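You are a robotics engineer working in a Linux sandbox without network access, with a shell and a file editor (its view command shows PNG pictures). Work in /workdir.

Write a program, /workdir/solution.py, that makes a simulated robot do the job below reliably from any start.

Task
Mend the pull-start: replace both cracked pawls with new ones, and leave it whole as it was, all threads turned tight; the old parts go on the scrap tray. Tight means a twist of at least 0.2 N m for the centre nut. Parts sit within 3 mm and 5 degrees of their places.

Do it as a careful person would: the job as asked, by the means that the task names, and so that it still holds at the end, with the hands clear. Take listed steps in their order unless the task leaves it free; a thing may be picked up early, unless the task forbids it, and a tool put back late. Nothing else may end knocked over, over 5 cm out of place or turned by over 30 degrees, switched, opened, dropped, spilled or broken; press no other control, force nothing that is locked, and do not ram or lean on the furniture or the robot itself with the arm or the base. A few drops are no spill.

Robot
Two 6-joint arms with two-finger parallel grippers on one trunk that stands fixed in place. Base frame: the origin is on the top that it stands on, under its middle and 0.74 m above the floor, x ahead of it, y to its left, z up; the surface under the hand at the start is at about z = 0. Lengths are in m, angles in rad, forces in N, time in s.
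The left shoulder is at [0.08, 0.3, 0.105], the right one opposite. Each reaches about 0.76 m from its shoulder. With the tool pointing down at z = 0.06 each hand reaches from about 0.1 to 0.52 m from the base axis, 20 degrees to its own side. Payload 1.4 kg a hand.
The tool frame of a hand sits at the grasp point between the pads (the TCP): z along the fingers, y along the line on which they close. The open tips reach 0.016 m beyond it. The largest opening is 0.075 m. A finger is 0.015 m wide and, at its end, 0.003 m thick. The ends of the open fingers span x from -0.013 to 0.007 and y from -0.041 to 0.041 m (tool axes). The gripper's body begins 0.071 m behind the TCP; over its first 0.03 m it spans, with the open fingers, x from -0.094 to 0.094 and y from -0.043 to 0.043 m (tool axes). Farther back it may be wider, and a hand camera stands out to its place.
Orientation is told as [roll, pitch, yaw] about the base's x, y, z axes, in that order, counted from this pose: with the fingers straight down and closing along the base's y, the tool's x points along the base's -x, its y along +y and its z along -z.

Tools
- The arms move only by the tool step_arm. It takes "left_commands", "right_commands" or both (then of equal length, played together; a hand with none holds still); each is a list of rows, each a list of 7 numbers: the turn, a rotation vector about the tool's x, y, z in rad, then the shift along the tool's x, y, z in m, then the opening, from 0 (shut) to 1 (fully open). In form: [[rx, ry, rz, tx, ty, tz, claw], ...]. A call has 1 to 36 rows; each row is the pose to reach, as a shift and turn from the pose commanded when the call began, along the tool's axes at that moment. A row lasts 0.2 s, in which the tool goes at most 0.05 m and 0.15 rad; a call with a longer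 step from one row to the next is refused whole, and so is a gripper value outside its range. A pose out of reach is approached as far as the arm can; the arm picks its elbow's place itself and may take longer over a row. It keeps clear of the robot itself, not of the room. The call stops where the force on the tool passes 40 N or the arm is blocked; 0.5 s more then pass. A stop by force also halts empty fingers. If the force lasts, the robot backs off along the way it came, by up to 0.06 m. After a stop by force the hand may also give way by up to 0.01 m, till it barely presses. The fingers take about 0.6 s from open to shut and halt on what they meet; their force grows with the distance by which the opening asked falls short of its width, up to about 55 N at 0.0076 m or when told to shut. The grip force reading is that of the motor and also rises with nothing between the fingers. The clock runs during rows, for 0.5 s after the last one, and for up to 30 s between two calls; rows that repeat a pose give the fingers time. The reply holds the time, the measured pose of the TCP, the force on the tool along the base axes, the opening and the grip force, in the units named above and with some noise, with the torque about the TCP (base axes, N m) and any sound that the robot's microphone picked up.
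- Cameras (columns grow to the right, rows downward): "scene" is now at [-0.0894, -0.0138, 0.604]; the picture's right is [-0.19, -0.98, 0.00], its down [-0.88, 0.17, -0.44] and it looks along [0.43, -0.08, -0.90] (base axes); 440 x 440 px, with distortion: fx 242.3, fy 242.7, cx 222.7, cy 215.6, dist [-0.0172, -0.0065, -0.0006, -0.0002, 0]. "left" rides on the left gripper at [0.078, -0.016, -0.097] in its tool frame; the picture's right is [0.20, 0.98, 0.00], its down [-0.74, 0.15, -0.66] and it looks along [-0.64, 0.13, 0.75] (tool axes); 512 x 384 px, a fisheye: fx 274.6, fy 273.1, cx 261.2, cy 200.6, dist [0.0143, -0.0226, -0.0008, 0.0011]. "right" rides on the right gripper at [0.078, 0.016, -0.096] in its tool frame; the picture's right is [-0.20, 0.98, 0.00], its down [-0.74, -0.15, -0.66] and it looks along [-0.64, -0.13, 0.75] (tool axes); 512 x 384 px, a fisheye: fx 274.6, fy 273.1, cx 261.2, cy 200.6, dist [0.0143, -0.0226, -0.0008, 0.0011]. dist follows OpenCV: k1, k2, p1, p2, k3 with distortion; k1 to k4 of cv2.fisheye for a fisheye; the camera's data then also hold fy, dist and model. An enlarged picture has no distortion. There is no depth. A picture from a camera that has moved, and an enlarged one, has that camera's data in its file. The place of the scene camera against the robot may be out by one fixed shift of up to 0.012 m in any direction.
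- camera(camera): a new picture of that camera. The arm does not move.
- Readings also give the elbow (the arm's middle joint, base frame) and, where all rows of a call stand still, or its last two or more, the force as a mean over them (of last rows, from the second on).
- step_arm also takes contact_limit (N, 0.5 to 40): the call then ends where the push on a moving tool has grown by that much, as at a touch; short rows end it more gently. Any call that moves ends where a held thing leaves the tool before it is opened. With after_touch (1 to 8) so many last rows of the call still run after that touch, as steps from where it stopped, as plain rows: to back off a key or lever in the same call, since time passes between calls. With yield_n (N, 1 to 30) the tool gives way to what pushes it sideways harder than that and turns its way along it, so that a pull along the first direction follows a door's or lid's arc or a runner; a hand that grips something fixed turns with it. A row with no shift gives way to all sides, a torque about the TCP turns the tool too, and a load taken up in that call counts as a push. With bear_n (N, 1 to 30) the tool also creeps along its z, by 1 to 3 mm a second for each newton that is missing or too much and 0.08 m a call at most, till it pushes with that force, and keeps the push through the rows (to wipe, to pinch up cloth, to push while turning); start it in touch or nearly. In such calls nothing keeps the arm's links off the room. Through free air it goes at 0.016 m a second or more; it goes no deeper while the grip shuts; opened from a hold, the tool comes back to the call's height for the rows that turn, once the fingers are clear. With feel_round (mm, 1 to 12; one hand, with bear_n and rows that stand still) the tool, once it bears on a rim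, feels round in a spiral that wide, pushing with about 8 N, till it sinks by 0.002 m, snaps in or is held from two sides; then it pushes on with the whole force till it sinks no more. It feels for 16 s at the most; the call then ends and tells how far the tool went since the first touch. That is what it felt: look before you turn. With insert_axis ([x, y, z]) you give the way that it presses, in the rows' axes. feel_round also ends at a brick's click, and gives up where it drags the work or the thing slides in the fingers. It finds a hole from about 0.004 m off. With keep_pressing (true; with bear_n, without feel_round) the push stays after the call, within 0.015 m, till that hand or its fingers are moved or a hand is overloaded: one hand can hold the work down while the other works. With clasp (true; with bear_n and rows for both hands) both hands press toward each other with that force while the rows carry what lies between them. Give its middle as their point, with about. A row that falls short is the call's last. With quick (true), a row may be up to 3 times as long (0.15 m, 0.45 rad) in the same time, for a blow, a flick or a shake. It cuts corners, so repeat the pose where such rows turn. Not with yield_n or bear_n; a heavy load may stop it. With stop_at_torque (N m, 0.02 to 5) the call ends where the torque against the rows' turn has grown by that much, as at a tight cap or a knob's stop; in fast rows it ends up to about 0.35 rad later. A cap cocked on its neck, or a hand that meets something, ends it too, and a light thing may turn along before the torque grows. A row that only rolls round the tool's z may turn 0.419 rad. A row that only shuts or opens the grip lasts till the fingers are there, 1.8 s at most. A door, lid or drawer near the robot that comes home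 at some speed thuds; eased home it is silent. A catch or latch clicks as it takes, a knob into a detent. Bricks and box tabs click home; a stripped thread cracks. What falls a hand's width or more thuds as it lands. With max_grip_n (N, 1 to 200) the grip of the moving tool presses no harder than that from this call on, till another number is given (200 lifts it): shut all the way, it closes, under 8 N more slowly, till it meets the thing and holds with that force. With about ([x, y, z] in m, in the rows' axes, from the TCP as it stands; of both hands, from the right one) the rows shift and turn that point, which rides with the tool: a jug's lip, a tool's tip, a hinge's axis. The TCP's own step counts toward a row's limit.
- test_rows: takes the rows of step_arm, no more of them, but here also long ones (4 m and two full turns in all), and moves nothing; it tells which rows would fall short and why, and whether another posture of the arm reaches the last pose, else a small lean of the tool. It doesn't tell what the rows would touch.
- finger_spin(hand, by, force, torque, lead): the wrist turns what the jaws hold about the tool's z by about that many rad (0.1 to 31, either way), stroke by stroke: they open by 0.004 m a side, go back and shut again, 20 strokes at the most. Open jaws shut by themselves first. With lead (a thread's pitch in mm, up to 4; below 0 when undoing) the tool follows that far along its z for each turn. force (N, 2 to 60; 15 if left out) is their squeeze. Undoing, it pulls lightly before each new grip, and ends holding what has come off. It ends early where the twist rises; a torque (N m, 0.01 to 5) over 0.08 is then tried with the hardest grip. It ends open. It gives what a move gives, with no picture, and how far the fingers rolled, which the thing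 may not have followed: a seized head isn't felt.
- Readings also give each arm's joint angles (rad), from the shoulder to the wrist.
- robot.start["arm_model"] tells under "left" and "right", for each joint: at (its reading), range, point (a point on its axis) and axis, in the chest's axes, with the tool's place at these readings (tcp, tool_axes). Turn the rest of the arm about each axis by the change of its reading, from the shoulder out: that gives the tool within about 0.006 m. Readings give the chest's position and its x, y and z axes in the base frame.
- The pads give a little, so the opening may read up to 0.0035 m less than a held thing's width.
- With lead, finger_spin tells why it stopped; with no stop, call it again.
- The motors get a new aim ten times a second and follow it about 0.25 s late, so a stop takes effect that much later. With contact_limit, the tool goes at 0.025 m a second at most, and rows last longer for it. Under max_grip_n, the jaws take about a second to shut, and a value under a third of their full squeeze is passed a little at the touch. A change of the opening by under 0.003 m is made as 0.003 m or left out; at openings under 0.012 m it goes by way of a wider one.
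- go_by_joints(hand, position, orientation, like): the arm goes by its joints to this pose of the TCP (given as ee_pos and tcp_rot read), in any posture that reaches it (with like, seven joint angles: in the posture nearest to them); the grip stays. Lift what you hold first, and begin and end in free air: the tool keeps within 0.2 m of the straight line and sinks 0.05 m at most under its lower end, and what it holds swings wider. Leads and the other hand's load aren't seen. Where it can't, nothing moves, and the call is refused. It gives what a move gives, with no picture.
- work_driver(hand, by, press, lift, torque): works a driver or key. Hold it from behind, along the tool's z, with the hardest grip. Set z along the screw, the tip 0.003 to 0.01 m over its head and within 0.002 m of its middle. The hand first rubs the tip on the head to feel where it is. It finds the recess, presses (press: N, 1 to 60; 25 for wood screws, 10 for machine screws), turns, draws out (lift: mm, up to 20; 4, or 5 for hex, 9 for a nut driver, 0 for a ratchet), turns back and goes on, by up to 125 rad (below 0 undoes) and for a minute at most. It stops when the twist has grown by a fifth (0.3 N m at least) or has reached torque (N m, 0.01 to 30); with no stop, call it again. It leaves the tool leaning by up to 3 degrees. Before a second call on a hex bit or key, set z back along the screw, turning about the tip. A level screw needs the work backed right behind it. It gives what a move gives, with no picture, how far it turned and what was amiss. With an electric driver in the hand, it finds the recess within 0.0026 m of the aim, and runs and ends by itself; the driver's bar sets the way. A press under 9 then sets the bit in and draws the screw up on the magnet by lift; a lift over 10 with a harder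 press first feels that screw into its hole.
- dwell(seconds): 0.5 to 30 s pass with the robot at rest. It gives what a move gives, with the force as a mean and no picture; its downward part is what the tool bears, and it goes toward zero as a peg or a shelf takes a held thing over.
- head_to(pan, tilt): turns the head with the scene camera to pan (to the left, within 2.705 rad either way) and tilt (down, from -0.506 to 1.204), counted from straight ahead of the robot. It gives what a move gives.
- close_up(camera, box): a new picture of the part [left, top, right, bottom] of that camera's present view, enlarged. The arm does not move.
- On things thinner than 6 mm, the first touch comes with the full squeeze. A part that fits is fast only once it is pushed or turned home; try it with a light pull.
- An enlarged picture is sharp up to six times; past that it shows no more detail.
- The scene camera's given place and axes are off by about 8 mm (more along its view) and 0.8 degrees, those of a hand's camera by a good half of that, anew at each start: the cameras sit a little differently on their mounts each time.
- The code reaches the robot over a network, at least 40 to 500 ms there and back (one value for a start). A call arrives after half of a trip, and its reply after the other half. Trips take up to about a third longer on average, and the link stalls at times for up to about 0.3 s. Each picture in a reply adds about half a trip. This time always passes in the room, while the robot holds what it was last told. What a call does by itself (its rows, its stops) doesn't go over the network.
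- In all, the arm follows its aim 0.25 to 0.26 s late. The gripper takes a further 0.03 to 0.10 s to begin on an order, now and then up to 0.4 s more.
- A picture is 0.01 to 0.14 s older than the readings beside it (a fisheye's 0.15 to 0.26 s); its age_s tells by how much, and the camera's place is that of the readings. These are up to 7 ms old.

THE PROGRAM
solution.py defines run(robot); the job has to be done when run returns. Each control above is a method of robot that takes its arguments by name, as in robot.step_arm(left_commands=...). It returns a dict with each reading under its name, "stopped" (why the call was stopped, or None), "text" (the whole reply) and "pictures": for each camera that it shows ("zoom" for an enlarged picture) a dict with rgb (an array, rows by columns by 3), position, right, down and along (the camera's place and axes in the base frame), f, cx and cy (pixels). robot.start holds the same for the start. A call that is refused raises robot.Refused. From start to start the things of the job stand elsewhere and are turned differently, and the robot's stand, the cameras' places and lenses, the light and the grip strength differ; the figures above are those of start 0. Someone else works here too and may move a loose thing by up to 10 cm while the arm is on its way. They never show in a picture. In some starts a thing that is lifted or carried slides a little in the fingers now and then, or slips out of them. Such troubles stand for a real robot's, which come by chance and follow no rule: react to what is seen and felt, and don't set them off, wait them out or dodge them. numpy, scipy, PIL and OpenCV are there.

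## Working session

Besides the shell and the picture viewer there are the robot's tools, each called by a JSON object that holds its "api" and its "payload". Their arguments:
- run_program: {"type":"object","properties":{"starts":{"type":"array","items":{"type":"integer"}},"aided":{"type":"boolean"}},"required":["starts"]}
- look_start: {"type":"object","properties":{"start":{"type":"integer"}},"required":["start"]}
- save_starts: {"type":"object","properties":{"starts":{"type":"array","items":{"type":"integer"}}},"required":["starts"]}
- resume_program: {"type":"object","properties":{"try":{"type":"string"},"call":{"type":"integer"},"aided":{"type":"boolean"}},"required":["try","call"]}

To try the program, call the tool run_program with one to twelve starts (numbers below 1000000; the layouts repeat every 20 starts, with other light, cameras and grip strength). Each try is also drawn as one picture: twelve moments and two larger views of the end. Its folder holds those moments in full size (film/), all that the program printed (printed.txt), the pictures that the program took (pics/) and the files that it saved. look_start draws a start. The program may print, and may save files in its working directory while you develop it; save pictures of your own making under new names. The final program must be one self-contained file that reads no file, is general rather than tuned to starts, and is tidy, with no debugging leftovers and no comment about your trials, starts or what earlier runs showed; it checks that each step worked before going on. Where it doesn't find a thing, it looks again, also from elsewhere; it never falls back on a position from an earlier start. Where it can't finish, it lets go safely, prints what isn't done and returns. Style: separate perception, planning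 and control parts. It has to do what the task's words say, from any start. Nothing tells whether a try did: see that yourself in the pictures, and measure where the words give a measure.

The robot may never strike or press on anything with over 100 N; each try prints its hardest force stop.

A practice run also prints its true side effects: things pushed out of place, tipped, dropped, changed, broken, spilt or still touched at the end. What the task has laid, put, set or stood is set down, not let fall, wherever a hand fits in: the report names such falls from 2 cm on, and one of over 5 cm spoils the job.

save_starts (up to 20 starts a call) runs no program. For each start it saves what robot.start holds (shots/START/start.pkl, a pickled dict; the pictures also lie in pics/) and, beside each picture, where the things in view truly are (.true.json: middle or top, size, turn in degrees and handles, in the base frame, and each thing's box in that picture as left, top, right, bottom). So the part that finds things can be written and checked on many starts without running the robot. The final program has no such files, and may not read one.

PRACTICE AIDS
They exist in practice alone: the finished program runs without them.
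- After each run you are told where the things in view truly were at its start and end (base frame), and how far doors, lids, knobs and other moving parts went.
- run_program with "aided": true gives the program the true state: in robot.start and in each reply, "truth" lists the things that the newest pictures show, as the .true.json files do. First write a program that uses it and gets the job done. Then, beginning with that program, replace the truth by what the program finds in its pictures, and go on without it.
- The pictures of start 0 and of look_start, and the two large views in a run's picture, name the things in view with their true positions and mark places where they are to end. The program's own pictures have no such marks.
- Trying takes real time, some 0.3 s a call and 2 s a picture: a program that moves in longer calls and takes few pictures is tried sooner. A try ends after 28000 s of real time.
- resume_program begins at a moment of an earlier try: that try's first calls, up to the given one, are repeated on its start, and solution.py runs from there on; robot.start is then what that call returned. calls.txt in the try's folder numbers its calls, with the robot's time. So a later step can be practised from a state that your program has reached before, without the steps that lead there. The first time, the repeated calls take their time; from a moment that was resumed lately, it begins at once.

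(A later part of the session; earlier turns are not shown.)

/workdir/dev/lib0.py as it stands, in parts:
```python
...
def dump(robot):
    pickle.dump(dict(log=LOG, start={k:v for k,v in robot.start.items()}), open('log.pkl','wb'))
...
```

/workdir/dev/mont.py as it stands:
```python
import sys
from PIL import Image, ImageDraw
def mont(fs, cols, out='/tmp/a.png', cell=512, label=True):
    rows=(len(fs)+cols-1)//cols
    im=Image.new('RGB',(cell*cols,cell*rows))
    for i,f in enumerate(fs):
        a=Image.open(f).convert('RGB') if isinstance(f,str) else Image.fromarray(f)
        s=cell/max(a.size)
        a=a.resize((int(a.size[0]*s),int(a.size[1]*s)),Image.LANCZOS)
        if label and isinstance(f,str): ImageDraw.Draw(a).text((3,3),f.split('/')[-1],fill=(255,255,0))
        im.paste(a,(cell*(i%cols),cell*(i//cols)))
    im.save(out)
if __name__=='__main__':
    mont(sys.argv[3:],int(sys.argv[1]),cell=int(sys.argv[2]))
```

{"api": "run_program", "payload": {"starts": [1,2,3], "aided": true}}

```text
start 1: the program ran to its end; ended at 75 s after 61 calls; force stops 0; side effects: none; picture: runs/005_start1/film.png
truly, at the start (base frame, m): white pawl middle [0.191, -0.127, 0.017], turned 5.0 degrees; white pawl middle [0.272, -0.137, 0.017], turned -106.0 degrees; pawl retainer middle [0.265, 0.1, 0.059], turned -90.0 degrees; centre nut middle [0.265, 0.1, 0.079], turned -90.0 degrees; cracked pawl middle [0.236, 0.086, 0.047], turned -105.0 degrees; cracked pawl middle [0.294, 0.114, 0.047], turned 75.0 degrees; scrap tray middle [0.383, -0.112, 0.024], turned 178.0 degrees; blue t-shirt middle [0.326, -0.417, 0.05], its own corners (two of the hem, then the upper outer ends) [[0.369, -0.318, 0.006], [0.35, -0.35, 0.005], [0.286,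 -0.32, 0.034], [0.301, -0.32, 0.008]], the middle of its top edge [0.305, -0.475, 0.082], 12% lying open; washing basket middle [0.32, -0.42, 0.045], turned 0.0 degrees; pull-start job board middle [0.3, 0.1, 0.005], turned -90.0 degrees; pull-start middle [0.291, 0.1, 0.046], turned -90.0 degrees; pull-start leaflet middle [0.586, 0.114, 0.133], turned -91.0 degrees
truly, at the end (base frame, m): white pawl middle [0.191, -0.127, 0.017], turned 5.0 degrees; white pawl middle [0.272, -0.137, 0.017], turned -106.0 degrees; pawl retainer middle [0.265, 0.1, 0.059], turned -90.0 degrees; friction washer middle [0.265, 0.1, 0.068], turned -90.0 degrees; centre nut middle [0.265, 0.1, 0.079], turned -90.0 degrees; cracked pawl middle [0.236, 0.086, 0.047], turned -105.0 degrees; cracked pawl middle [0.294, 0.114, 0.047], turned 75.0 degrees; scrap tray middle [0.383, -0.112, 0.024], turned 178.0 degrees; blue t-shirt middle [0.326, -0.417, 0.05], its own corners (two of the hem, then the upper outer ends) [[0.369, -0.318, 0.006], [0.35, -0.35, 0.005], [0.286, -0.32, 0.034], [0.301, -0.32, 0.008]], the middle of its top edge [0.305, -0.475, 0.082], 12% lying open; washing basket middle [0.32, -0.42, 0.045], turned 0.0 degrees; pull-start middle [0.291, 0.1, 0.046], turned -90.0 degrees; pull-start job board middle [0.3, 0.1, 0.005], turned -90.0 degrees; pull-start leaflet middle [0.586, 0.114, 0.133], turned -91.0 degrees
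22  0.082  0.     1.784  1.285  1.571 -1.422] F [ 1.5 -1.2  1. ] w 0.075 None
 t 28.7 p [0.2641 0.1    0.1599] err mm [-0.9  0.  -0.1] rot err deg [-0.28 -0.16 -0.88] q [ 0.901  0.145  0.     1.532  1.461  1.569 -0.948] F [-1.5  1.2 -1.7] w 0.075 None
 t 30.9 p [0.294  0.1284 0.118 ] err mm [-1.  -1.6 -2. ] rot err deg [ 0.27  0.34 -0.19] q [ 0.766  0.147  0.     1.696  1.307  1.571 -1.07 ] F [ 1.  -0.9  1.1] w 0.075 None
 t 33.5 p [0.2234 0.072  0.1195] err mm [-1.6  2.  -0.5] rot err deg [-0.11  0.03 -0.08] q [ 1.058  0.145  0.     1.693  1.304  1.569 -0.777] F [-0.8  1.4 -1.9] w 0.075 None
 t 37.1 p [0.2928 0.0686 0.1278] err mm [-2.2 -1.4 -2.2] rot err deg [ 0.42  0.72 -0.86] q [ 0.78   0.07   0.     1.738  0.998  1.562 -0.017] F [ 1.1 -0.1  0.2] w 0.075 None
 t 40.2 p [0.2642 0.1011 0.1304] err mm [-0.8  1.1  0.4] rot err deg [-0.45  0.13 -0.21] q [0.942 0.246 0.    1.566 1.382 1.909 0.164] F [-1.5  2.4 -0.8] w 0.075 None
 t 43.7 p [0.2638 0.0997 0.1313] err mm [-1.2 -0.3  1.3] rot err deg [-0.08 -0.49 -0.09] q [ 0.609  0.251  0.     1.553  1.393  1.232 -0.188] F [-1.9  0.  -1.9] w 0.075 None
 t 47.1 p [0.2655 0.0995 0.1309] err mm [ 0.5 -0.5  0.9] rot err deg [ 0.05  0.51 -0.21] q [ 0.764 -0.328  0.     2.143  0.723  1.552 -0.017] F [ 2.  -1.4  0.2] w 0.075 None
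 t 50.3 p [0.3122 0.1492 0.13  ] err mm [-2.8 -0.8  0. ] rot err deg [-0.49 -0.08  0.02] q [ 0.567  0.243  0.     1.531  1.361  1.564 -0.218] F [-3.2  1.1 -1.4] w 0.075 None
 t 53.1 p [0.2942 0.0215 0.1315] err mm [-0.8  1.5  1.5] rot err deg [-0.49  0.05  0.01] q [ 0.888  0.545  0.     1.101  1.489  1.564 -0.159] F [-2.1  2.3 -2.1] w 0.075 None
 t 60.9 p [0.2661 0.2983 0.0526] err mm [ 1.1 -1.7  2.6] rot err deg [ 0.05 -0.43 -0.11] q [ 0.059 -0.054  0.     2.168  1.019  1.573 -0.243] F [-1.5 -0.6  0.9] w 0.075 None
 t 64.4 p [0.2654 0.2987 0.0522] err mm [ 0.4 -1.3  2.2] rot err deg [ 0.02 -0.31 -0.11] q [ 0.059 -0.054  0.     2.169  1.019  1.573 -0.243] F [0.1 0.8 0.9] w 0.045 None
 t 67.5 p [0.2652 0.2987 0.0519] err mm [ 0.2 -1.3  1.9] rot err deg [ 0.06 -0.2  -0.11] q [ 0.059 -0.052  0.     2.171  1.019  1.573 -0.243] F [0.6 0.1 0.2] w 0.0279 None
 t 70.5 p [0.265  0.2988 0.0513] err mm [ 0.  -1.2  1.3] rot err deg [ 0.06 -0.2  -0.11] q [ 0.059 -0.052  0.     2.173  1.016  1.573 -0.243] F [ 1.  -0.2  1.3] w 0.013 None
 t 73.5 p [0.2648 0.2986 0.0512] err mm [-0.2 -1.4  1.2] rot err deg [ 0.08 -0.14 -0.11] q [ 0.059 -0.051  0.     2.173  1.018  1.573 -0.243] F [-0.8 -0.7 -0.4] w 0.0 None

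start 2: the program ran to its end; ended at 87 s after 61 calls; force stops 0; side effects: work tee is still touched; picture: runs/005_start2/film.png
truly, at the start (base frame, m): white pawl middle [0.16, -0.026, 0.017], turned -49.0 degrees; white pawl middle [0.166, -0.073, 0.017], turned 176.0 degrees; pawl retainer middle [0.265, 0.15, 0.059], turned -90.0 degrees; friction washer middle [0.265, 0.15, 0.068], turned -90.0 degrees; centre nut middle [0.265, 0.15, 0.079], turned -90.0 degrees; cracked pawl middle [0.236, 0.136, 0.047], turned -105.0 degrees; cracked pawl middle [0.294, 0.164, 0.047], turned 75.0 degrees; scrap tray middle [0.382, -0.046, 0.024], turned 45.0 degrees; blue t-shirt middle [0.326, -0.367, 0.05], its own corners (two of the hem, then the upper outer ends) [[0.369, -0.268, 0.006], [0.35, -0.3, 0.005], [0.286, -0.27, 0.035], [0.301, -0.27, 0.008]], the middle of its top edge [0.304, -0.426, 0.082], 12% lying open; washing basket middle [0.32, -0.37, 0.045], turned 0.0 degrees; pull-start job board middle [0.3, 0.15, 0.005], turned -90.0 degrees; pull-start middle [0.291, 0.15, 0.046], turned -90.0 degrees; pull-start leaflet middle [0.584, 0.147, 0.133], turned -92.0 degrees
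truly, at the end (base frame, m): white pawl middle [0.16, -0.026, 0.017], turned -49.0 degrees; white pawl middle [0.166, -0.073, 0.017], turned 176.0 degrees; pawl retainer middle [0.265, 0.15, 0.059], turned -90.0 degrees; friction washer middle [0.265, 0.15, 0.068], turned -90.0 degrees; centre nut middle [0.265, 0.15, 0.079], turned -90.0 degrees; cracked pawl middle [0.236, 0.136, 0.047], turned -105.0 degrees; cracked pawl middle [0.294, 0.164, 0.047], turned 75.0 degrees; scrap tray middle [0.382, -0.046, 0.024], turned 45.0 degrees; blue t-shirt middle [0.326, -0.367, 0.05], its own corners (two of the hem, then the upper outer ends) [[0.369, -0.268, 0.006], [0.35, -0.3, 0.005], [0.286, -0.27, 0.034], [0.301, -0.27, 0.008]], the middle of its top edge [0.304, -0.426, 0.082], 12% lying open; washing basket middle [0.32, -0.37, 0.045], turned 0.0 degrees; pull-start middle [0.291, 0.15, 0.046], turned -90.0 degrees; pull-start job board middle [0.3, 0.15, 0.005], turned -90.0 degrees; pull-start leaflet middle [0.584, 0.147, 0.133], turned -92.0 degrees
  0.     1.936  1.278  1.564 -1.546] F [ 0.7 -0.6  0.2] w 0.0752 None
 t 32.9 p [0.2622 0.1494 0.1589] err mm [-2.8 -0.6 -1.1] rot err deg [-0.18  0.23 -0.6 ] q [ 0.789  0.003  0.     1.686  1.452  1.566 -1.054] F [-1.8  1.2 -0.8] w 0.0752 None
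 t 35.4 p [0.2941 0.1784 0.1237] err mm [-0.9 -1.6  3.7] rot err deg [-0.34 -0.15  0.09] q [ 0.634  0.012  0.     1.819  1.306  1.567 -1.197] F [-0.6 -0.6  1.1] w 0.0752 None
 t 38.5 p [0.2258 0.1204 0.1202] err mm [0.8 0.4 0.2] rot err deg [0.13 0.5  0.09] q [ 0.96   0.     0.     1.847  1.304  1.564 -0.873] F [ 1.1 -0.2  0.6] w 0.0752 None
 t 42.5 p [0.2948 0.1189 0.1299] err mm [-0.2 -1.1 -0.1] rot err deg [ 0.21  0.36 -0.65] q [ 0.649 -0.054  0.     1.855  1.002  1.52  -0.14 ] F [ 1.6 -0.8  1.1] w 0.0752 None
 t 46.0 p [0.2636 0.1515 0.129 ] err mm [-1.4  1.5 -1. ] rot err deg [-0.53  0.37 -0.21] q [0.841 0.084 0.    1.759 1.316 1.909 0.056] F [-1.2  2.4 -1. ] w 0.0752 None
 t 50.0 p [0.2632 0.1508 0.1296] err mm [-1.8  0.8 -0.4] rot err deg [ 0.49 -0.49  0.08] q [ 0.478  0.166  0.     1.667  1.415  1.25  -0.325] F [-2.2  1.1 -0.4] w 0.0752 None
 t 54.1 p [0.2663 0.1499 0.1319] err mm [ 1.3 -0.1  1.9] rot err deg [-0.16  0.31 -0.15] q [ 0.578 -0.456  0.     2.217  0.784  1.447 -0.171] F [1.7 0.7 1.2] w 0.0752 None
 t 57.9 p [0.3121 0.1984 0.1299] err mm [-2.9 -1.6 -0.1] rot err deg [-0.41 -0.    0.02] q [ 0.435  0.15   0.     1.642  1.344  1.564 -0.351] F [-2.   1.2 -2.1] w 0.0752 None
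 t 61.1 p [0.2948 0.0721 0.1304] err mm [-0.2  2.1  0.4] rot err deg [-0.34  0.13  0.07] q [ 0.801  0.38   0.     1.349  1.41   1.566 -0.244] F [-2.6  1.8 -0.3] w 0.0752 None
 t 69.6 p [0.2659 0.3499 0.0538] err mm [ 0.9 -0.1  3.8] rot err deg [ 0.23 -0.61 -0.23] q [-0.145 -0.049  0.     2.159  1.021  1.574 -0.45 ] F [ 0.4 -0.3  1.1] w 0.0752 None
 t 73.3 p [0.2657 0.3498 0.0534] err mm [ 0.7 -0.2  3.4] rot err deg [ 0.3  -0.39 -0.29] q [-0.145 -0.047  0.     2.159  1.021  1.574 -0.45 ] F [-0.2 -0.3 -0.3] w 0.0448 None
 t 77.0 p [0.2653 0.3496 0.0529] err mm [ 0.3 -0.4  2.9] rot err deg [ 0.22 -0.25 -0.11] q [-0.145 -0.045  0.     2.159  1.021  1.574 -0.447] F [-0.6  0.1  0.7] w 0.028 None
 t 80.8 p [0.2652 0.3495 0.0529] err mm [ 0.2 -0.5  2.9] rot err deg [ 0.22 -0.25 -0.11] q [-0.145 -0.045  0.     2.161  1.021  1.574 -0.447] F [-0.7 -0.4  0.6] w 0.0128 None
 t 84.3 p [0.265  0.3498 0.0528] err mm [ 0.  -0.2  2.8] rot err deg [ 0.26 -0.14 -0.11] q [-0.147 -0.044  0.     2.161  1.021  1.574 -0.449] F [-0.4 -1.1  0.9] w 0.0 None

start 3: the program ran to its end; ended at 56 s after 61 calls; force stops 0; side effects: none; picture: runs/005_start3/film.png
truly, at the start (base frame, m): white pawl middle [0.308, -0.179, 0.017], turned -21.0 degrees; white pawl middle [0.211, -0.153, 0.017], turned 78.0 degrees; pawl retainer middle [0.315, 0.05, 0.059], turned -90.0 degrees; centre nut middle [0.315, 0.05, 0.079], turned -90.0 degrees; cracked pawl middle [0.286, 0.036, 0.047], turned -105.0 degrees; cracked pawl middle [0.344, 0.064, 0.047], turned 75.0 degrees; scrap tray middle [0.411, -0.147, 0.024], turned 95.0 degrees; blue t-shirt middle [0.376, -0.467, 0.05], its own corners (two of the hem, then the upper outer ends) [[0.419, -0.368, 0.006], [0.4,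 -0.4, 0.005], [0.336, -0.37, 0.034], [0.351, -0.37, 0.008]], the middle of its top edge [0.355, -0.525, 0.082], 12% lying open; washing basket middle [0.37, -0.47, 0.045], turned 0.0 degrees; pull-start middle [0.341, 0.05, 0.046], turned -90.0 degrees; pull-start job board middle [0.35, 0.05, 0.005], turned -90.0 degrees; pull-start leaflet middle [0.638, 0.019, 0.133], turned -90.0 degrees
truly, at the end (base frame, m): white pawl middle [0.308, -0.179, 0.017], turned -21.0 degrees; white pawl middle [0.211, -0.153, 0.017], turned 78.0 degrees; pawl retainer middle [0.315, 0.05, 0.059], turned -90.0 degrees; centre nut middle [0.315, 0.05, 0.079], turned -90.0 degrees; cracked pawl middle [0.286, 0.036, 0.047], turned -105.0 degrees; cracked pawl middle [0.344, 0.064, 0.047], turned 75.0 degrees; scrap tray middle [0.411, -0.147, 0.024], turned 95.0 degrees; blue t-shirt middle [0.376, -0.467, 0.05], its own corners (two of the hem, then the upper outer ends) [[0.419, -0.368, 0.006], [0.4, -0.4, 0.005], [0.336, -0.37, 0.034], [0.351, -0.37, 0.008]], the middle of its top edge [0.355, -0.525, 0.082], 12% lying open; washing basket middle [0.37, -0.47, 0.045], turned 0.0 degrees; pull-start middle [0.341, 0.05, 0.046], turned -90.0 degrees; pull-start job board middle [0.35, 0.05, 0.005], turned -90.0 degrees; pull-start leaflet middle [0.638, 0.019, 0.133], turned -90.0 degrees
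1.627  1.297  1.571 -1.482] F [ 2.1 -1.5  0.8] w 0.0749 None
 t 22.2 p [0.3168 0.0964 0.1599] err mm [ 1.8 46.4 -0.1] rot err deg [-0.52 -0.46  3.13] q [ 0.784  0.3    0.     1.339  1.489  1.571 -0.995] F [-2.2  2.2 -1.7] w 0.0749 None
 t 23.9 p [0.3448 0.1284 0.1173] err mm [-0.2 48.4 -2.7] rot err deg [-0.   -0.    3.99] q [ 0.661  0.3    0.     1.51   1.333  1.571 -1.101] F [ 1.5 -1.9  0.4] w 0.0749 None
 t 26.0 p [0.278  0.0664 0.1181] err mm [ 3.  46.4 -1.9] rot err deg [-0.09  0.14  3.53] q [ 0.923  0.286  0.     1.524  1.332  1.569 -0.848] F [-1.5  2.3 -1.2] w 0.0749 None
 t 29.0 p [0.3485 0.0693 0.1278] err mm [ 3.5 49.3 -2.2] rot err deg [0.16 0.41 3.35] q [ 0.67   0.223  0.     1.562  1.016  1.548 -0.052] F [ 1.7  0.2 -0.1] w 0.0749 None
 t 31.2 p [0.3176 0.0991 0.1306] err mm [ 2.6 49.1  0.6] rot err deg [-0.65 -0.1   3.69] q [0.82  0.391 0.    1.372 1.407 1.913 0.106] F [-1.7  2.5 -1.2] w 0.0749 None
 t 33.8 p [0.3162 0.0988 0.1308] err mm [ 1.2 48.8  0.8] rot err deg [ 0.11 -0.65  4.26] q [ 0.524  0.421  0.     1.33   1.452  1.236 -0.197] F [-2.5  0.7 -1.5] w 0.0749 None
 t 36.4 p [0.3182 0.0979 0.13  ] err mm [ 3.2 47.9  0. ] rot err deg [-0.16  0.45  3.68] q [ 0.648 -0.169  0.     2.032  0.675  1.524 -0.056] F [ 1.7 -0.7  0.6] w 0.0749 None
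 t 38.8 p [0.3615 0.149  0.1298] err mm [-3.5 49.  -0.2] rot err deg [-0.76 -0.39  4.15] q [ 0.489  0.414  0.     1.302  1.414  1.562 -0.223] F [-2.3  0.4 -2. ] w 0.0749 None
 t 40.5 p [0.3546 0.0569 0.1301] err mm [ 9.6 86.9  0.1] rot err deg [-0.71 -0.48  7.69] q [ 0.712  0.625  0.     0.979  1.522  1.569 -0.202] F [-2.8  3.7 -0.7] w 0.0749 None
 t 47.3 p [0.2898 0.3274 0.0511] err mm [-25.2  77.4   1.1] rot err deg [-0.21 -0.89  7.79] q [-0.077  0.037  0.     2.082  1.005  1.567 -0.241] F [0.6 0.1 1.3] w 0.0749 None
 t 49.5 p [0.2895 0.3277 0.0505] err mm [-25.5  77.7   0.5] rot err deg [-0.16 -0.67  7.91] q [-0.077  0.042  0.     2.082  1.007  1.567 -0.241] F [0.4 0.3 0. ] w 0.0451 None
 t 51.7 p [0.2886 0.3269 0.0488] err mm [-26.4  76.9  -1.2] rot err deg [-0.15 -0.61  7.68] q [-0.073  0.04   0.     2.089  1.     1.569 -0.239] F [1.3 0.6 0. ] w 0.028 None
 t 53.9 p [0.2885 0.3269 0.0487] err mm [-26.5  76.9  -1.3] rot err deg [-0.36 -0.51  7.79] q [-0.075  0.042  0.     2.089  1.002  1.566 -0.239] F [0.6 0.  0.5] w 0.0129 None
 t 56.0 p [0.2885 0.3267 0.0487] err mm [-26.5  76.7  -1.3] rot err deg [-0.24 -0.53  7.79] q [-0.073  0.042  0.     2.089  1.     1.566 -0.239] F [-0.7  0.4  0.4] w 0.0 None
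```

```bash
cd /workdir; ls runs; ls runs/005*
```

```text
002_start1
003_start1
004_start1
005_start1
005_start2
005_start3
runs/005_start1:
calls.txt
film
film.png
log.pkl
pics
printed.txt
solution.py

runs/005_start2:
calls.txt
film
film.png
log.pkl
pics
printed.txt
solution.py

runs/005_start3:
calls.txt
film
film.png
log.pkl
pics
printed.txt
solution.py
```

```bash
cd /workdir; python3 -c "
import pickle,sys
sys.path.insert(0,'dev')
from mont import mont
d=pickle.load(open('runs/005_start1/log.pkl','rb'))['log']
print([(i,e['box'],e['tag']) for i,e in enumerate(d)])
d2=pickle.load(open('runs/005_start2/log.pkl','rb'))['log']
d3=pickle.load(open('runs/005_start3/log.pkl','rb'))['log']
mont([d[i]['pic']['rgb'] for i in (2,15,21,25,29,34)]+[d2[2]['pic']['rgb'],d3[2]['pic']['rgb'],d2[34]['pic']['rgb']],3,cell=512)
"
```

```text
[(0, None, ''), (1, None, ''), (2, [110, 0, 410, 300], ''), (3, None, ''), (4, [110, 0, 410, 300], ''), (5, None, ''), (6, [110, 0, 410, 300], ''), (7, None, ''), (8, [110, 0, 410, 300], ''), (9, None, ''), (10, [110, 0, 410, 300], ''), (11, None, ''), (12, [110, 0, 410, 300], ''), (13, None, ''), (14, None, ''), (15, None, ''), (16, None, ''), (17, [110, 0, 410, 300], ''), (18, None, ''), (19, [110, 0, 410, 300], ''), (20, None, ''), (21, [110, 0, 410, 300], ''), (22, None, ''), (23, [110, 0, 410, 300], ''), (24, None, ''), (25, None, ''), (26, None, 'fingers'), (27, [150, 90, 370, 310], 'fingers'), (28, None, 'fingers'), (29, [150, 90, 370, 310], 'fingers'), (30, None, 'fingers'), (31, [150, 90, 370, 310], 'fingers'), (32, None, 'fingers'), (33, [150, 90, 370, 310], 'fingers'), (34, None, 'fingers'), (35, [150, 90, 370, 310], 'fingers'), (36, [215, 130, 301, 216], 'fingers')]
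```

View /tmp/a.png

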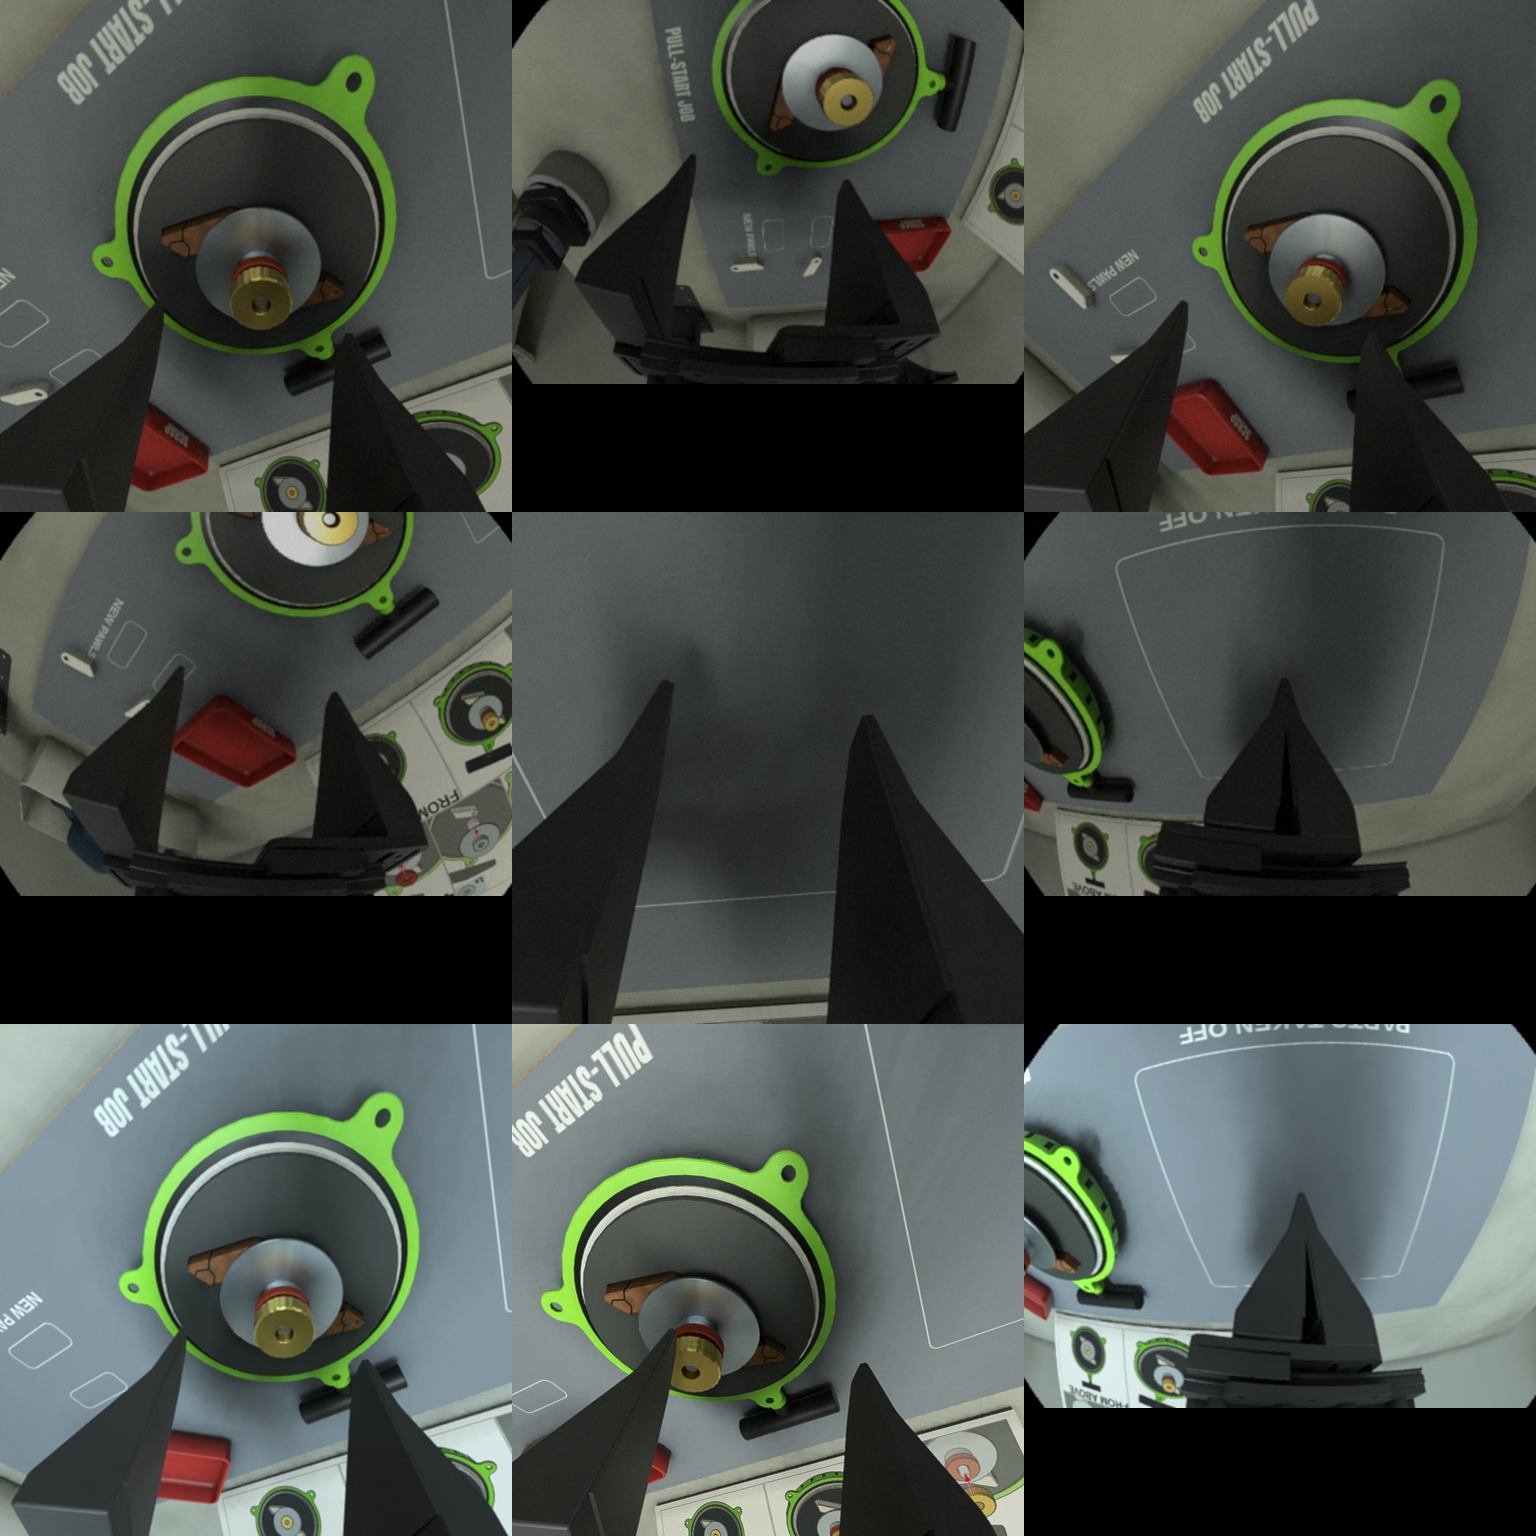

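```bash
cd /workdir; cat > dev/vis0.py <<'EOF'
import numpy as np, cv2, pickle
from scipy.spatial.transform import Rotation as Rot
from scipy.optimize import least_squares
np.set_printoptions(precision=4, suppress=True, linewidth=200)
def ortho(M):
    U,_,V=np.linalg.svd(M); return U@V
def T_of(R,t):
    T=np.eye(4); T[:3,:3]=R; T[:3,3]=t; return T
def inv(T): return T_of(T[:3,:3].T,-T[:3,:3].T@T[:3,3])
def ap(T,P): return np.asarray(P)@T[:3,:3].T+T[:3,3]
def expT(x): return T_of(Rot.from_rotvec(x[:3]).as_matrix(),x[3:6])
def logT(T): return np.r_[Rot.from_matrix(T[:3,:3]).as_rotvec(),T[:3,3]]
class View:
    def __init__(s,pic):
        s.rgb=np.asarray(pic['rgb']).astype(np.float32); s.f=np.array([pic['f'],pic.get('fy',pic['f'])]); s.c=np.array([pic['cx'],pic['cy']])
        s.model=pic.get('model'); s.dist=np.array(pic.get('dist',[0]*5),float)
        s.T=T_of(ortho(np.array([pic['right'],pic['down'],pic['along']]).T),pic['position'])
    def proj(s,P):
        P=np.asarray(P); 
        if s.model=='fisheye':
            r=np.hypot(P[...,0],P[...,1])+1e-12; th=np.arctan2(r,P[...,2]); k=s.dist; t2=th*th
            d=th*(1+t2*(k[0]+t2*(k[1]+t2*(k[2]+t2*k[3]))))
            xy=P[...,:2]*(d/r)[...,None]
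        else:
            xy=P[...,:2]/np.maximum(P[...,2:],1e-3)
            if s.model=='radial':
                k=s.dist; x,y=xy[...,0],xy[...,1]; r2=x*x+y*y; g=1+r2*(k[0]+r2*(k[1]+r2*k[4]))
                xy=np.stack([x*g+2*k[2]*x*y+k[3]*(r2+2*x*x),y*g+k[2]*(r2+2*y*y)+2*k[3]*x*y],-1)
        return xy*s.f+s.c
    def ray(s,uv):
        xy=(np.asarray(uv,float)-s.c)/s.f
        if s.model=='fisheye':
            d=np.linalg.norm(xy,axis=-1)+1e-12; th=d.copy(); k=s.dist
            for _ in range(8):
                t2=th*th; th=d/(1+t2*(k[0]+t2*(k[1]+t2*(k[2]+t2*k[3]))))
            return np.concatenate([xy*(np.sin(th)/d)[...,None],np.cos(th)[...,None]],-1)
        v=np.concatenate([xy,np.ones_like(xy[...,:1])],-1)
        for _ in range(5): v[...,:2]+=xy-(s.proj(v)-s.c)/s.f
        return v/np.linalg.norm(v,axis=-1,keepdims=True)
def sample(img,uv):
    sh=uv.shape[:-1]; m=uv.reshape(-1,sh[-1],2).astype(np.float32)
    o=cv2.remap(img,m[...,0],m[...,1],cv2.INTER_LINEAR,borderMode=cv2.BORDER_REPLICATE)
    return o.reshape(sh+img.shape[2:])
def rectify(v,Tco,z,xr,yr,res):
    X,Y=np.meshgrid(np.arange(xr[0],xr[1],res),np.arange(yr[1],yr[0],-res))
    uv=v.proj(ap(Tco,np.stack([X,Y,np.full_like(X,z)],-1))).astype(np.float32)
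    return cv2.remap(v.rgb,uv[...,0],uv[...,1],cv2.INTER_CUBIC).clip(0,255).astype(np.uint8)
def green(v):
    r,g,b=v.rgb[...,0],v.rgb[...,1],v.rgb[...,2]
    return g-b
def edges(v,img,uv,n,reach,sign,sigma=1.0):
    """search along n; sign +1: img falls along n; 0: any colour change"""
    step=0.5; s=np.arange(-reach-3,reach+3.01,step)
    t=np.stack([-n[:,1],n[:,0]],-1)
    pr=sum(sample(img,uv[:,None]+s[None,:,None]*n[:,None]+k*t[:,None]) for k in (-1,0,1))/3
    from scipy.ndimage import gaussian_filter1d
    g=-gaussian_filter1d(pr,sigma/step,axis=1,order=1)/step
    g=np.linalg.norm(g,axis=-1) if g.ndim==3 else (g*sign if sign else abs(g))
    g=g[:,5:-5]; s=s[5:-5]
    i=g[:,1:-1].argmax(1)+1; k=np.arange(len(i))
    a,b,c=g[k,i-1],g[k,i],g[k,i+1]
    d=s[i]+step*0.5*(a-c)/np.minimum(a-2*b+c,-1e-6)
    h,w=img.shape[:2]
    ok=(b>=a)&(b>=c)&(uv[:,0]>4)&(uv[:,1]>4)&(uv[:,0]<w-5)&(uv[:,1]<h-5)
    return d,b*ok
def circ(cx,cy,z,r,a):
    return np.stack([cx+r*np.cos(a),cy+r*np.sin(a),np.full_like(a,z)],-1), np.stack([np.cos(a),np.sin(a),0*a],-1)
def normals(v,T,P,N,tan=None):
    tan=np.stack([-N[:,1],N[:,0],0*N[:,0]],-1) if tan is None else tan
    uv=v.proj(ap(T,P)); t=v.proj(ap(T,P+1e-4*tan))-uv; o=v.proj(ap(T,P+1e-4*N))-uv
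    n=np.stack([t[:,1],-t[:,0]],-1); n/=np.linalg.norm(n,axis=1,keepdims=True)
    return uv,n*np.sign((n*o).sum(1))[:,None]
EOF
cat > dev/ba1.py <<'EOF'
import sys; sys.path.insert(0,'/workdir/dev')
from vis0 import *
from mont import mont
from scipy import ndimage as ni
def coarse(v,c):
    T=inv(v.T)@T_of(np.eye(3),c)
    g=green(v); 
    r,gg,b=v.rgb[...,0],v.rgb[...,1],v.rgb[...,2]
    m=((gg-b)>0.3*gg)&((gg-r)>0.15*gg)&(gg>30)
    lab,n=ni.label(m); sz=ni.sum(m,lab,range(1,n+1)); 
    m=np.isin(lab,1+np.where(sz>0.25*sz.max())[0])
    yx=np.argwhere(m)[::5]; rays=v.ray(yx[:,::-1])
    a=np.radians([0,120,240]); lugs=np.stack([np.cos(a),np.sin(a)],1)*0.083
    def res(x):
        Ti=inv(T@expT(x)); o=Ti[:3,3]; d=rays@Ti[:3,:3].T
        P=o+d*((0.04-o[2])/d[:,2])[:,None]
        e=np.hypot(P[:,0],P[:,1])-0.073
        l=np.linalg.norm(P[:,None,:2]-lugs,axis=2).min(1)
        return np.r_[np.where(abs(e)<l,e,l),x[:3]*0.05,x[3:]*0.3]
    x=least_squares(res,np.zeros(6),loss='soft_l1',f_scale=0.003).x
    return T@expT(x),x
if __name__=='__main__':
    ims=[];out=[]
    for st,c in ((1,[.265,.1,0]),(2,[.265,.15,0]),(3,[.315,.05,0])):
        d=pickle.load(open(f'runs/005_start{st}/log.pkl','rb'))['log']
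        for i,e in enumerate(d[:26]):
            v=View(e['pic']); T,x=coarse(v,c)
            out.append(dict(st=st,i=i,T=T,e=e,c=c))
            if i in (2,10,21): print(st,i,np.degrees(x[:3]),x[3:]*1e3); ims.append(rectify(v,T,0.04,(-.1,.1),(-.1,.1),0.0004))
    pickle.dump(out,open('/tmp/coarse.pkl','wb'))
    mont(ims[:6],3,cell=500)
EOF
python3 dev/ba1.py
```

```text
1 2 [-1.0386  3.8724 -1.2122] [-6.2874  0.6832 -0.7115]
1 10 [ 0.7456  1.6477 -1.0538] [-5.8029  3.6234 -1.8051]
1 21 [-2.3635  4.5867 -0.6144] [-6.0463 -1.5956  0.4712]
2 2 [ 0.0355  2.5402 -1.4297] [ 4.515   8.6782 -4.694 ]
2 10 [ 1.6805 -0.1902 -0.8813] [ 7.7885  2.9758 -5.2342]
2 21 [-0.6985  3.3197 -1.3945] [ 1.9111  6.8368 -7.1831]
3 2 [ 0.678   3.903  -2.3777] [-5.4029  9.6834  0.4519]
3 10 [-0.5634 -0.6201 -0.0714] [-2.1265  8.3571  0.1682]
3 21 [-0.4517  2.8563 -2.0598] [-4.1388  6.274   2.7192]
```

View /tmp/a.png

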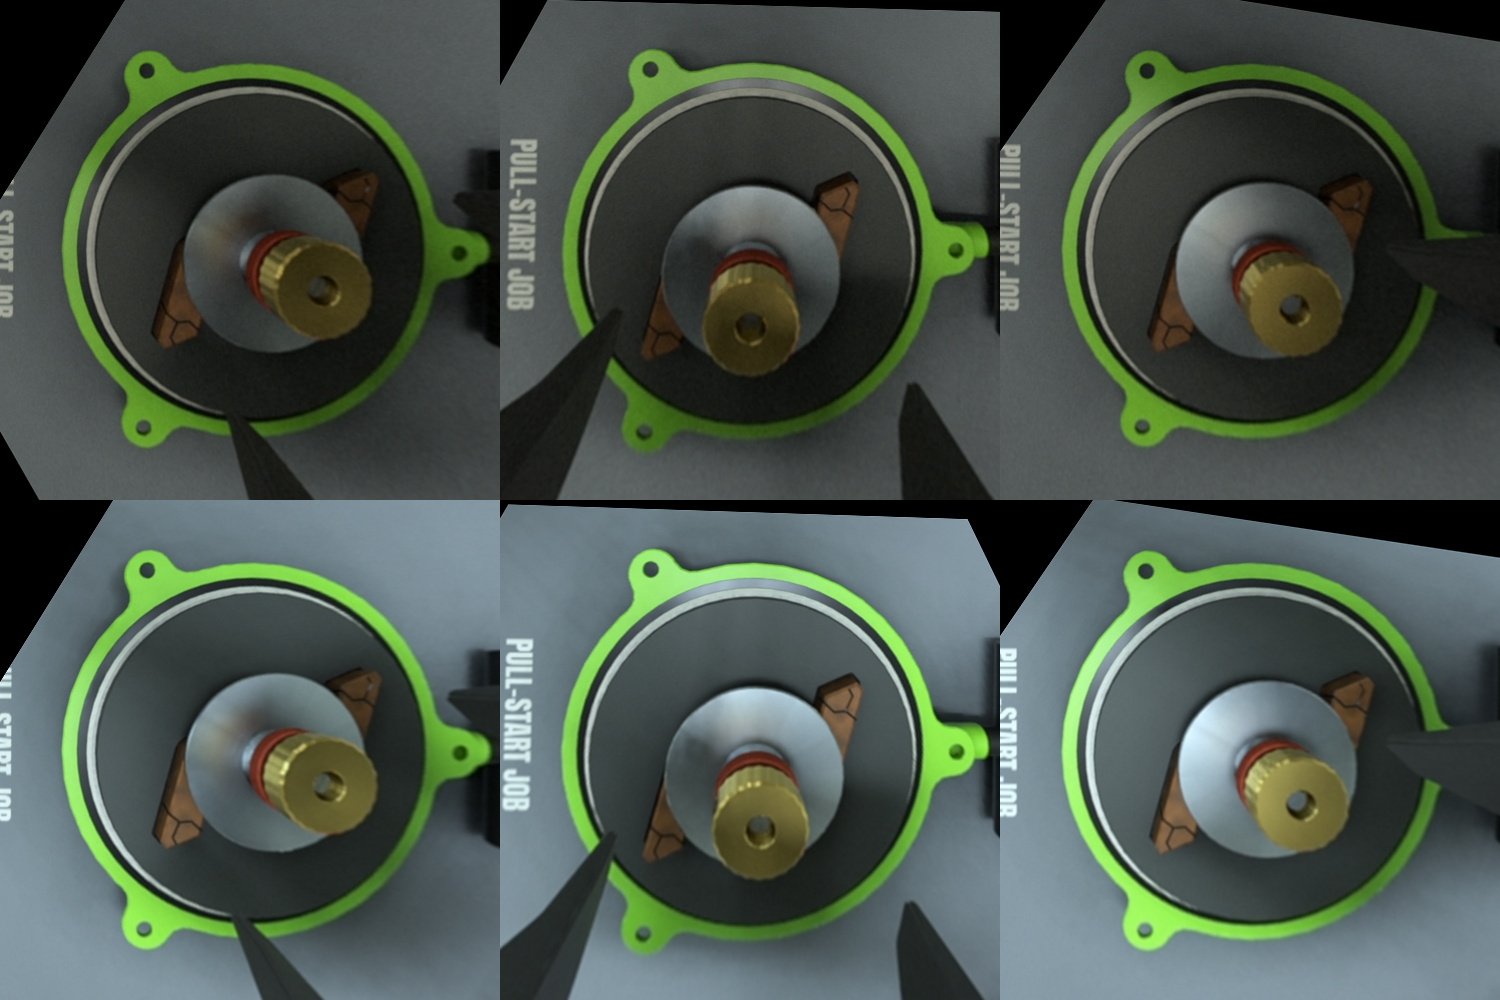

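```bash
cd /workdir; cat > dev/ba2.py <<'EOF'
import sys; sys.path.insert(0,'/workdir/dev')
from vis0 import *
from mont import mont
obs=pickle.load(open('/tmp/coarse.pkl','rb'))
names=['Ri','Ro','Rl','rl','rh','zret','Rret','znut','Rnut','rnh','bias','zin']
g0=dict(Ri=.0695,Ro=.075,Rl=.0825,rl=.009,rh=.003,zret=.056,Rret=.032,znut=.086,Rnut=.0137,rnh=.0045,bias=0,zin=0.04)
ZR=0.04
A=np.radians(np.arange(0,360,3.)); off=abs((np.degrees(A)+60)%120-60)
def curves(g):
    C=[('in',circ(0,0,g['zin'],g['Ri'],A),-1),('out',circ(0,0,ZR,g['Ro'],A[off>15]),1)]
    for k in range(3):
        a=np.radians(120*k); x,y=g['Rl']*np.cos(a),g['Rl']*np.sin(a)
        b=np.radians(np.arange(-80,81,10.)); 
        if k==0: b=b[abs(b)>0.9]
        C.append(('lug',circ(x,y,ZR,g['rl'],a+b),1))
        C.append(('hole',circ(x,y,ZR,g['rh'],A[::8]),-1))
    C+=[('ret',circ(0,0,g['zret'],g['Rret'],A[::2]),0),('nut',circ(0,0,g['znut'],g['Rnut'],A[::2]),0),('nh',circ(0,0,g['znut'],g['rnh'],A[::6]),0)]
    P=np.vstack([c[1][0] for c in C]);N=np.vstack([c[1][1] for c in C]);S=np.concatenate([[c[2]]*len(c[1][0]) for c in C]);K=np.concatenate([[c[0]]*len(c[1][0]) for c in C])
    return P,N,S,K
def measure(o,g,reach):
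    v=o['v'];P,N,S,K=curves(g);uv,n=normals(v,o['T'],P,N)
    cam=inv(o['T'])[:3,3]; facing=((cam-P)[:,:2]*N[:,:2]).sum(1)/np.linalg.norm(cam-P,axis=1)
    d=np.zeros(len(P));s=d.copy()
    for sg in (-1,1): m=S==sg; d[m],s[m]=edges(v,green(v),uv[m],n[m],reach,sg)
    m=S==0; d[m],s[m]=edges(v,v.rgb,uv[m],n[m],reach*1.5,0)
    ok=s>4
    ok&=~(np.isin(K,['out','lug','nut'])&(facing>0.0))
    ok&=~(np.isin(K,['hole','nh'])&(facing<0.0))
    o.update(ok=ok,tgt=uv+d[:,None]*n,n=n,K=K,S=S,facing=facing,s=s)
def resid(o,g,T):
    P=curves(g)[0] if isinstance(g,dict) else g[0]; b=g['bias'] if isinstance(g,dict) else g[1]
    return (((o['v'].proj(ap(T,P))-o['tgt'])*o['n']).sum(1)+b*o['S'])[o['ok']]
for o in obs: o['v']=View(o['e']['pic'])
obs=[o for o in obs if o['i'] not in (25,)]
free=[n for n in names if n not in ('Rl',)]
g=dict(g0)
for it,reach in enumerate((5,4,3,2,2,2,2)):
    for o in obs: measure(o,g,reach)
    for inner in range(3):
        H=np.zeros((len(free),)*2);b=np.zeros(len(free));keep=[]
        Ps=[(curves({**g,k:g[k]+1e-6})[0],g['bias']+(1e-6 if k=='bias' else 0)) for k in free];P0=(curves(g)[0],g['bias'])
        for o in obs:
            r=resid(o,P0,o['T']);w=1/(1+(r/(0.3*reach/2))**2)
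            if it==0: w=w*(o['S'][o['ok']]!=0)+1e-3*w
            Jp=np.stack([(resid(o,P0,o['T']@expT(np.eye(6)[k]*1e-6))-r)/1e-6 for k in range(6)],1)
            Jg=np.stack([(resid(o,p,o['T'])-r)/1e-6 for p in Ps],1)
            Hi=np.linalg.inv(Jp.T@(w[:,None]*Jp)+1e-3*np.eye(6));B=Jp.T@(w[:,None]*Jg);bp=Jp.T@(w*r)
            H+=Jg.T@(w[:,None]*Jg)-B.T@Hi@B;b+=Jg.T@(w*r)-B.T@Hi@bp;keep.append((Hi,B,bp))
        dg=-np.linalg.solve(H+1e-3*np.eye(len(b)),b)
        for k,x in zip(free,dg): g[k]+=x
        for o,(Hi,B,bp) in zip(obs,keep): o['T']=o['T']@expT(-Hi@(bp+B@dg))
    print({k:round(float(v)*(1e3 if k!='bias' else 1),2) for k,v in g.items()})
for zoom in (0,1):
  for k in ('in','out','lug','hole','ret','nut','nh'):
    r=np.concatenate([resid(o,g,o['T'])[o['K'][o['ok']]==k] for o in obs if (o['e']['box'] is not None)==zoom]); print(zoom,k,len(r),np.median(r).round(3),(1.48*np.median(abs(r-np.median(r)))).round(3))
for o in obs:
    x=logT(inv(inv(o['v'].T)@T_of(np.eye(3),o['c']))@o['T'])
    if o['st']==1: print(o['i'],o['e']['box'] is not None,np.degrees(x[:3]).round(2),(ap(o['v'].T@o['T'],[0,0,.086])-o['c']-[0,0,.086])*1e3)
pickle.dump([{k:v for k,v in o.items() if k!='v'} for o in obs],open('/tmp/ba.pkl','wb'))
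EOF
python3 dev/ba2.py
```

```text
{'Ri': 68.83, 'Ro': 74.59, 'Rl': 82.5, 'rl': 8.36, 'rh': 2.7, 'zret': 60.06, 'Rret': 31.4, 'znut': 90.02, 'Rnut': 13.52, 'rnh': 4.08, 'bias': 0.25, 'zin': 40.88}
{'Ri': 68.79, 'Ro': 74.53, 'Rl': 82.5, 'rl': 8.22, 'rh': 2.82, 'zret': 60.2, 'Rret': 31.4, 'znut': 90.0, 'Rnut': 13.68, 'rnh': 4.25, 'bias': 0.26, 'zin': 40.89}
{'Ri': 68.74, 'Ro': 74.49, 'Rl': 82.5, 'rl': 8.13, 'rh': 2.84, 'zret': 60.18, 'Rret': 31.38, 'znut': 89.89, 'Rnut': 13.71, 'rnh': 4.22, 'bias': 0.25, 'zin': 40.89}
{'Ri': 68.71, 'Ro': 74.45, 'Rl': 82.5, 'rl': 8.05, 'rh': 2.84, 'zret': 60.19, 'Rret': 31.35, 'znut': 89.85, 'Rnut': 13.71, 'rnh': 4.2, 'bias': 0.25, 'zin': 40.89}
{'Ri': 68.7, 'Ro': 74.44, 'Rl': 82.5, 'rl': 8.01, 'rh': 2.85, 'zret': 60.19, 'Rret': 31.35, 'znut': 89.84, 'Rnut': 13.71, 'rnh': 4.2, 'bias': 0.25, 'zin': 40.89}
{'Ri': 68.7, 'Ro': 74.44, 'Rl': 82.5, 'rl': 7.99, 'rh': 2.85, 'zret': 60.19, 'Rret': 31.34, 'znut': 89.84, 'Rnut': 13.71, 'rnh': 4.2, 'bias': 0.25, 'zin': 40.89}
{'Ri': 68.69, 'Ro': 74.44, 'Rl': 82.5, 'rl': 7.99, 'rh': 2.85, 'zret': 60.18, 'Rret': 31.35, 'znut': 89.84, 'Rnut': 13.71, 'rnh': 4.2, 'bias': 0.25, 'zin': 40.89}
0 in 4102 0.003 0.105
0 out 2467 0.019 0.134
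0 lug 868 -0.12 0.571
0 hole 702 0.085 0.201
0 ret 2047 -0.048 0.315
0 nut 1148 0.009 0.386
0 nh 361 0.034 0.3
1 in 3083 0.001 0.106
1 out 1853 0.017 0.154
1 lug 660 -0.171 0.763
1 hole 536 -0.023 0.223
1 ret 1498 0.031 0.406
1 nut 867 -0.007 0.359
1 nh 275 -0.009 0.38
0 False [-0.64  3.24 -1.8 ] [-4.8236  1.8105 -0.229 ]
1 False [-0.77  3.04 -1.73] [-2.1704  1.8705 -1.0598]
2 True [-0.83  2.86 -1.65] [-2.0626  2.0388 -0.8085]
3 False [-1.39  2.74 -1.4 ] [-1.1498  0.9902 -0.3437]
4 True [-1.29  2.58 -1.39] [-1.1909  1.2607 -0.1079]
5 False [-1.42  2.29 -1.57] [-0.3967 -0.089  -0.2576]
6 True [-1.32  2.22 -1.59] [-0.5625  0.077   0.0231]
7 False [-0.33  3.26 -1.94] [-2.3143  2.8401 -1.5649]
8 True [-0.38  3.12 -1.83] [-2.1661  2.8261 -1.2922]
9 False [ 0.16  3.22 -1.84] [-1.8701  3.4904 -2.0897]
10 True [ 0.02  3.07 -1.86] [-1.7882  3.4359 -1.8554]
11 False [ 0.56  2.95 -1.81] [-0.809   3.3976 -2.9293]
12 True [ 0.4   2.95 -1.81] [-0.6596  3.2458 -2.6969]
13 False [ 0.33  3.16 -1.46] [-2.7978  5.0272 -1.7794]
14 False [-0.14  3.08 -1.56] [-1.0107  4.81   -1.319 ]
15 False [ 0.46  3.04 -1.7 ] [-1.6246  2.7364 -3.8465]
16 False [ 6.74 -7.92  8.55] [-54.4902 116.8376 174.9047]
17 True [-0.42  2.13 -2.02] [ 0.7207  3.9317 -1.6737]
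18 False [ 0.29  3.6  -1.39] [-3.8913  3.6721 -1.7886]
19 True [ 0.3   3.38 -1.51] [-3.8946  3.7338 -1.487 ]
20 False [-1.77  2.89 -1.37] [-1.6244  1.1246  0.9769]
21 True [-1.72  2.76 -1.16] [-1.4662  1.2319  1.1631]
22 False [-10.91  62.14 -10.19] [-22.8018  42.0377  50.8759]
23 True [  0.72 -10.56   2.6 ] [-110.7732  144.5499  111.8255]
24 False [-1.22  2.96 -1.61] [-2.6966  3.6247  1.6356]
```

```bash
cd /workdir; cat > dev/cmp1.py <<'EOF'
import sys; sys.path.insert(0,'/workdir/dev')
from vis0 import *
for st in (1,2,3):
  d=pickle.load(open(f'runs/005_start{st}/log.pkl','rb'))['log']
  print({k:v for k,v in d[9]['pic'].items() if k in('f','fy','cx','cy','dist')},{k:v for k,v in d[10]['pic'].items() if k in('f','fy','cx','cy','dist')})
  for i in (1,9):
    a,b=View(d[i]['pic']),View(d[i+1]['pic'])
    U,V=np.meshgrid(np.arange(512.),np.arange(512.))
    uv=a.proj(b.ray(np.stack([U,V],-1))).astype(np.float32)
    A=cv2.remap(a.rgb,uv[...,0],uv[...,1],cv2.INTER_CUBIC).mean(2);B=b.rgb.mean(2)
    A=cv2.GaussianBlur(A,(0,0),1.5);B=cv2.GaussianBlur(B,(0,0),1.5)
    mask=((uv[...,1]>3)&(uv[...,1]<380)).astype(np.uint8)
    cc,W=cv2.findTransformECC(B,A,np.eye(2,3,dtype=np.float32),cv2.MOTION_AFFINE,(3,100,1e-6),mask,1)
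    print(st,i,round(cc,4),W[:,:2].ravel(), 'shift at pp', W@[*b.c,1]-b.c)
EOF
python3 dev/cmp1.py
```

```text
{'f': 274.6, 'cx': 261.2, 'cy': 200.6, 'fy': 273.1, 'dist': array([ 0.0143, -0.0226, -0.0008,  0.0011])} {'f': 327.2, 'cx': 258.6, 'cy': 358.5}
1 1 0.9938 [ 0.9993 -0.0004 -0.0006  1.0002] shift at pp [-0.57   -0.5514]
1 9 0.9948 [ 0.9993 -0.0001 -0.      1.0009] shift at pp [-0.5629 -0.4271]
{'f': 274.6, 'cx': 261.2, 'cy': 200.6, 'fy': 273.1, 'dist': array([ 0.0143, -0.0226, -0.0008,  0.0011])} {'f': 327.2, 'cx': 258.6, 'cy': 358.5}
2 1 0.9938 [ 0.9997 -0.0001 -0.0009  1.0002] shift at pp [-0.4626 -0.5495]
2 9 0.994 [0.9998 0.0002 0.0002 1.0012] shift at pp [-0.4904 -0.3789]
{'f': 274.6, 'cx': 261.2, 'cy': 200.6, 'fy': 273.1, 'dist': array([ 0.0143, -0.0226, -0.0008,  0.0011])} {'f': 327.2, 'cx': 258.6, 'cy': 358.5}
3 1 0.9947 [ 0.9999 -0.0004 -0.0003  0.9999] shift at pp [-0.4565 -0.5527]
3 9 0.9963 [ 0.9997 -0.0006 -0.0001  1.0001] shift at pp [-0.4257 -0.4344]
```

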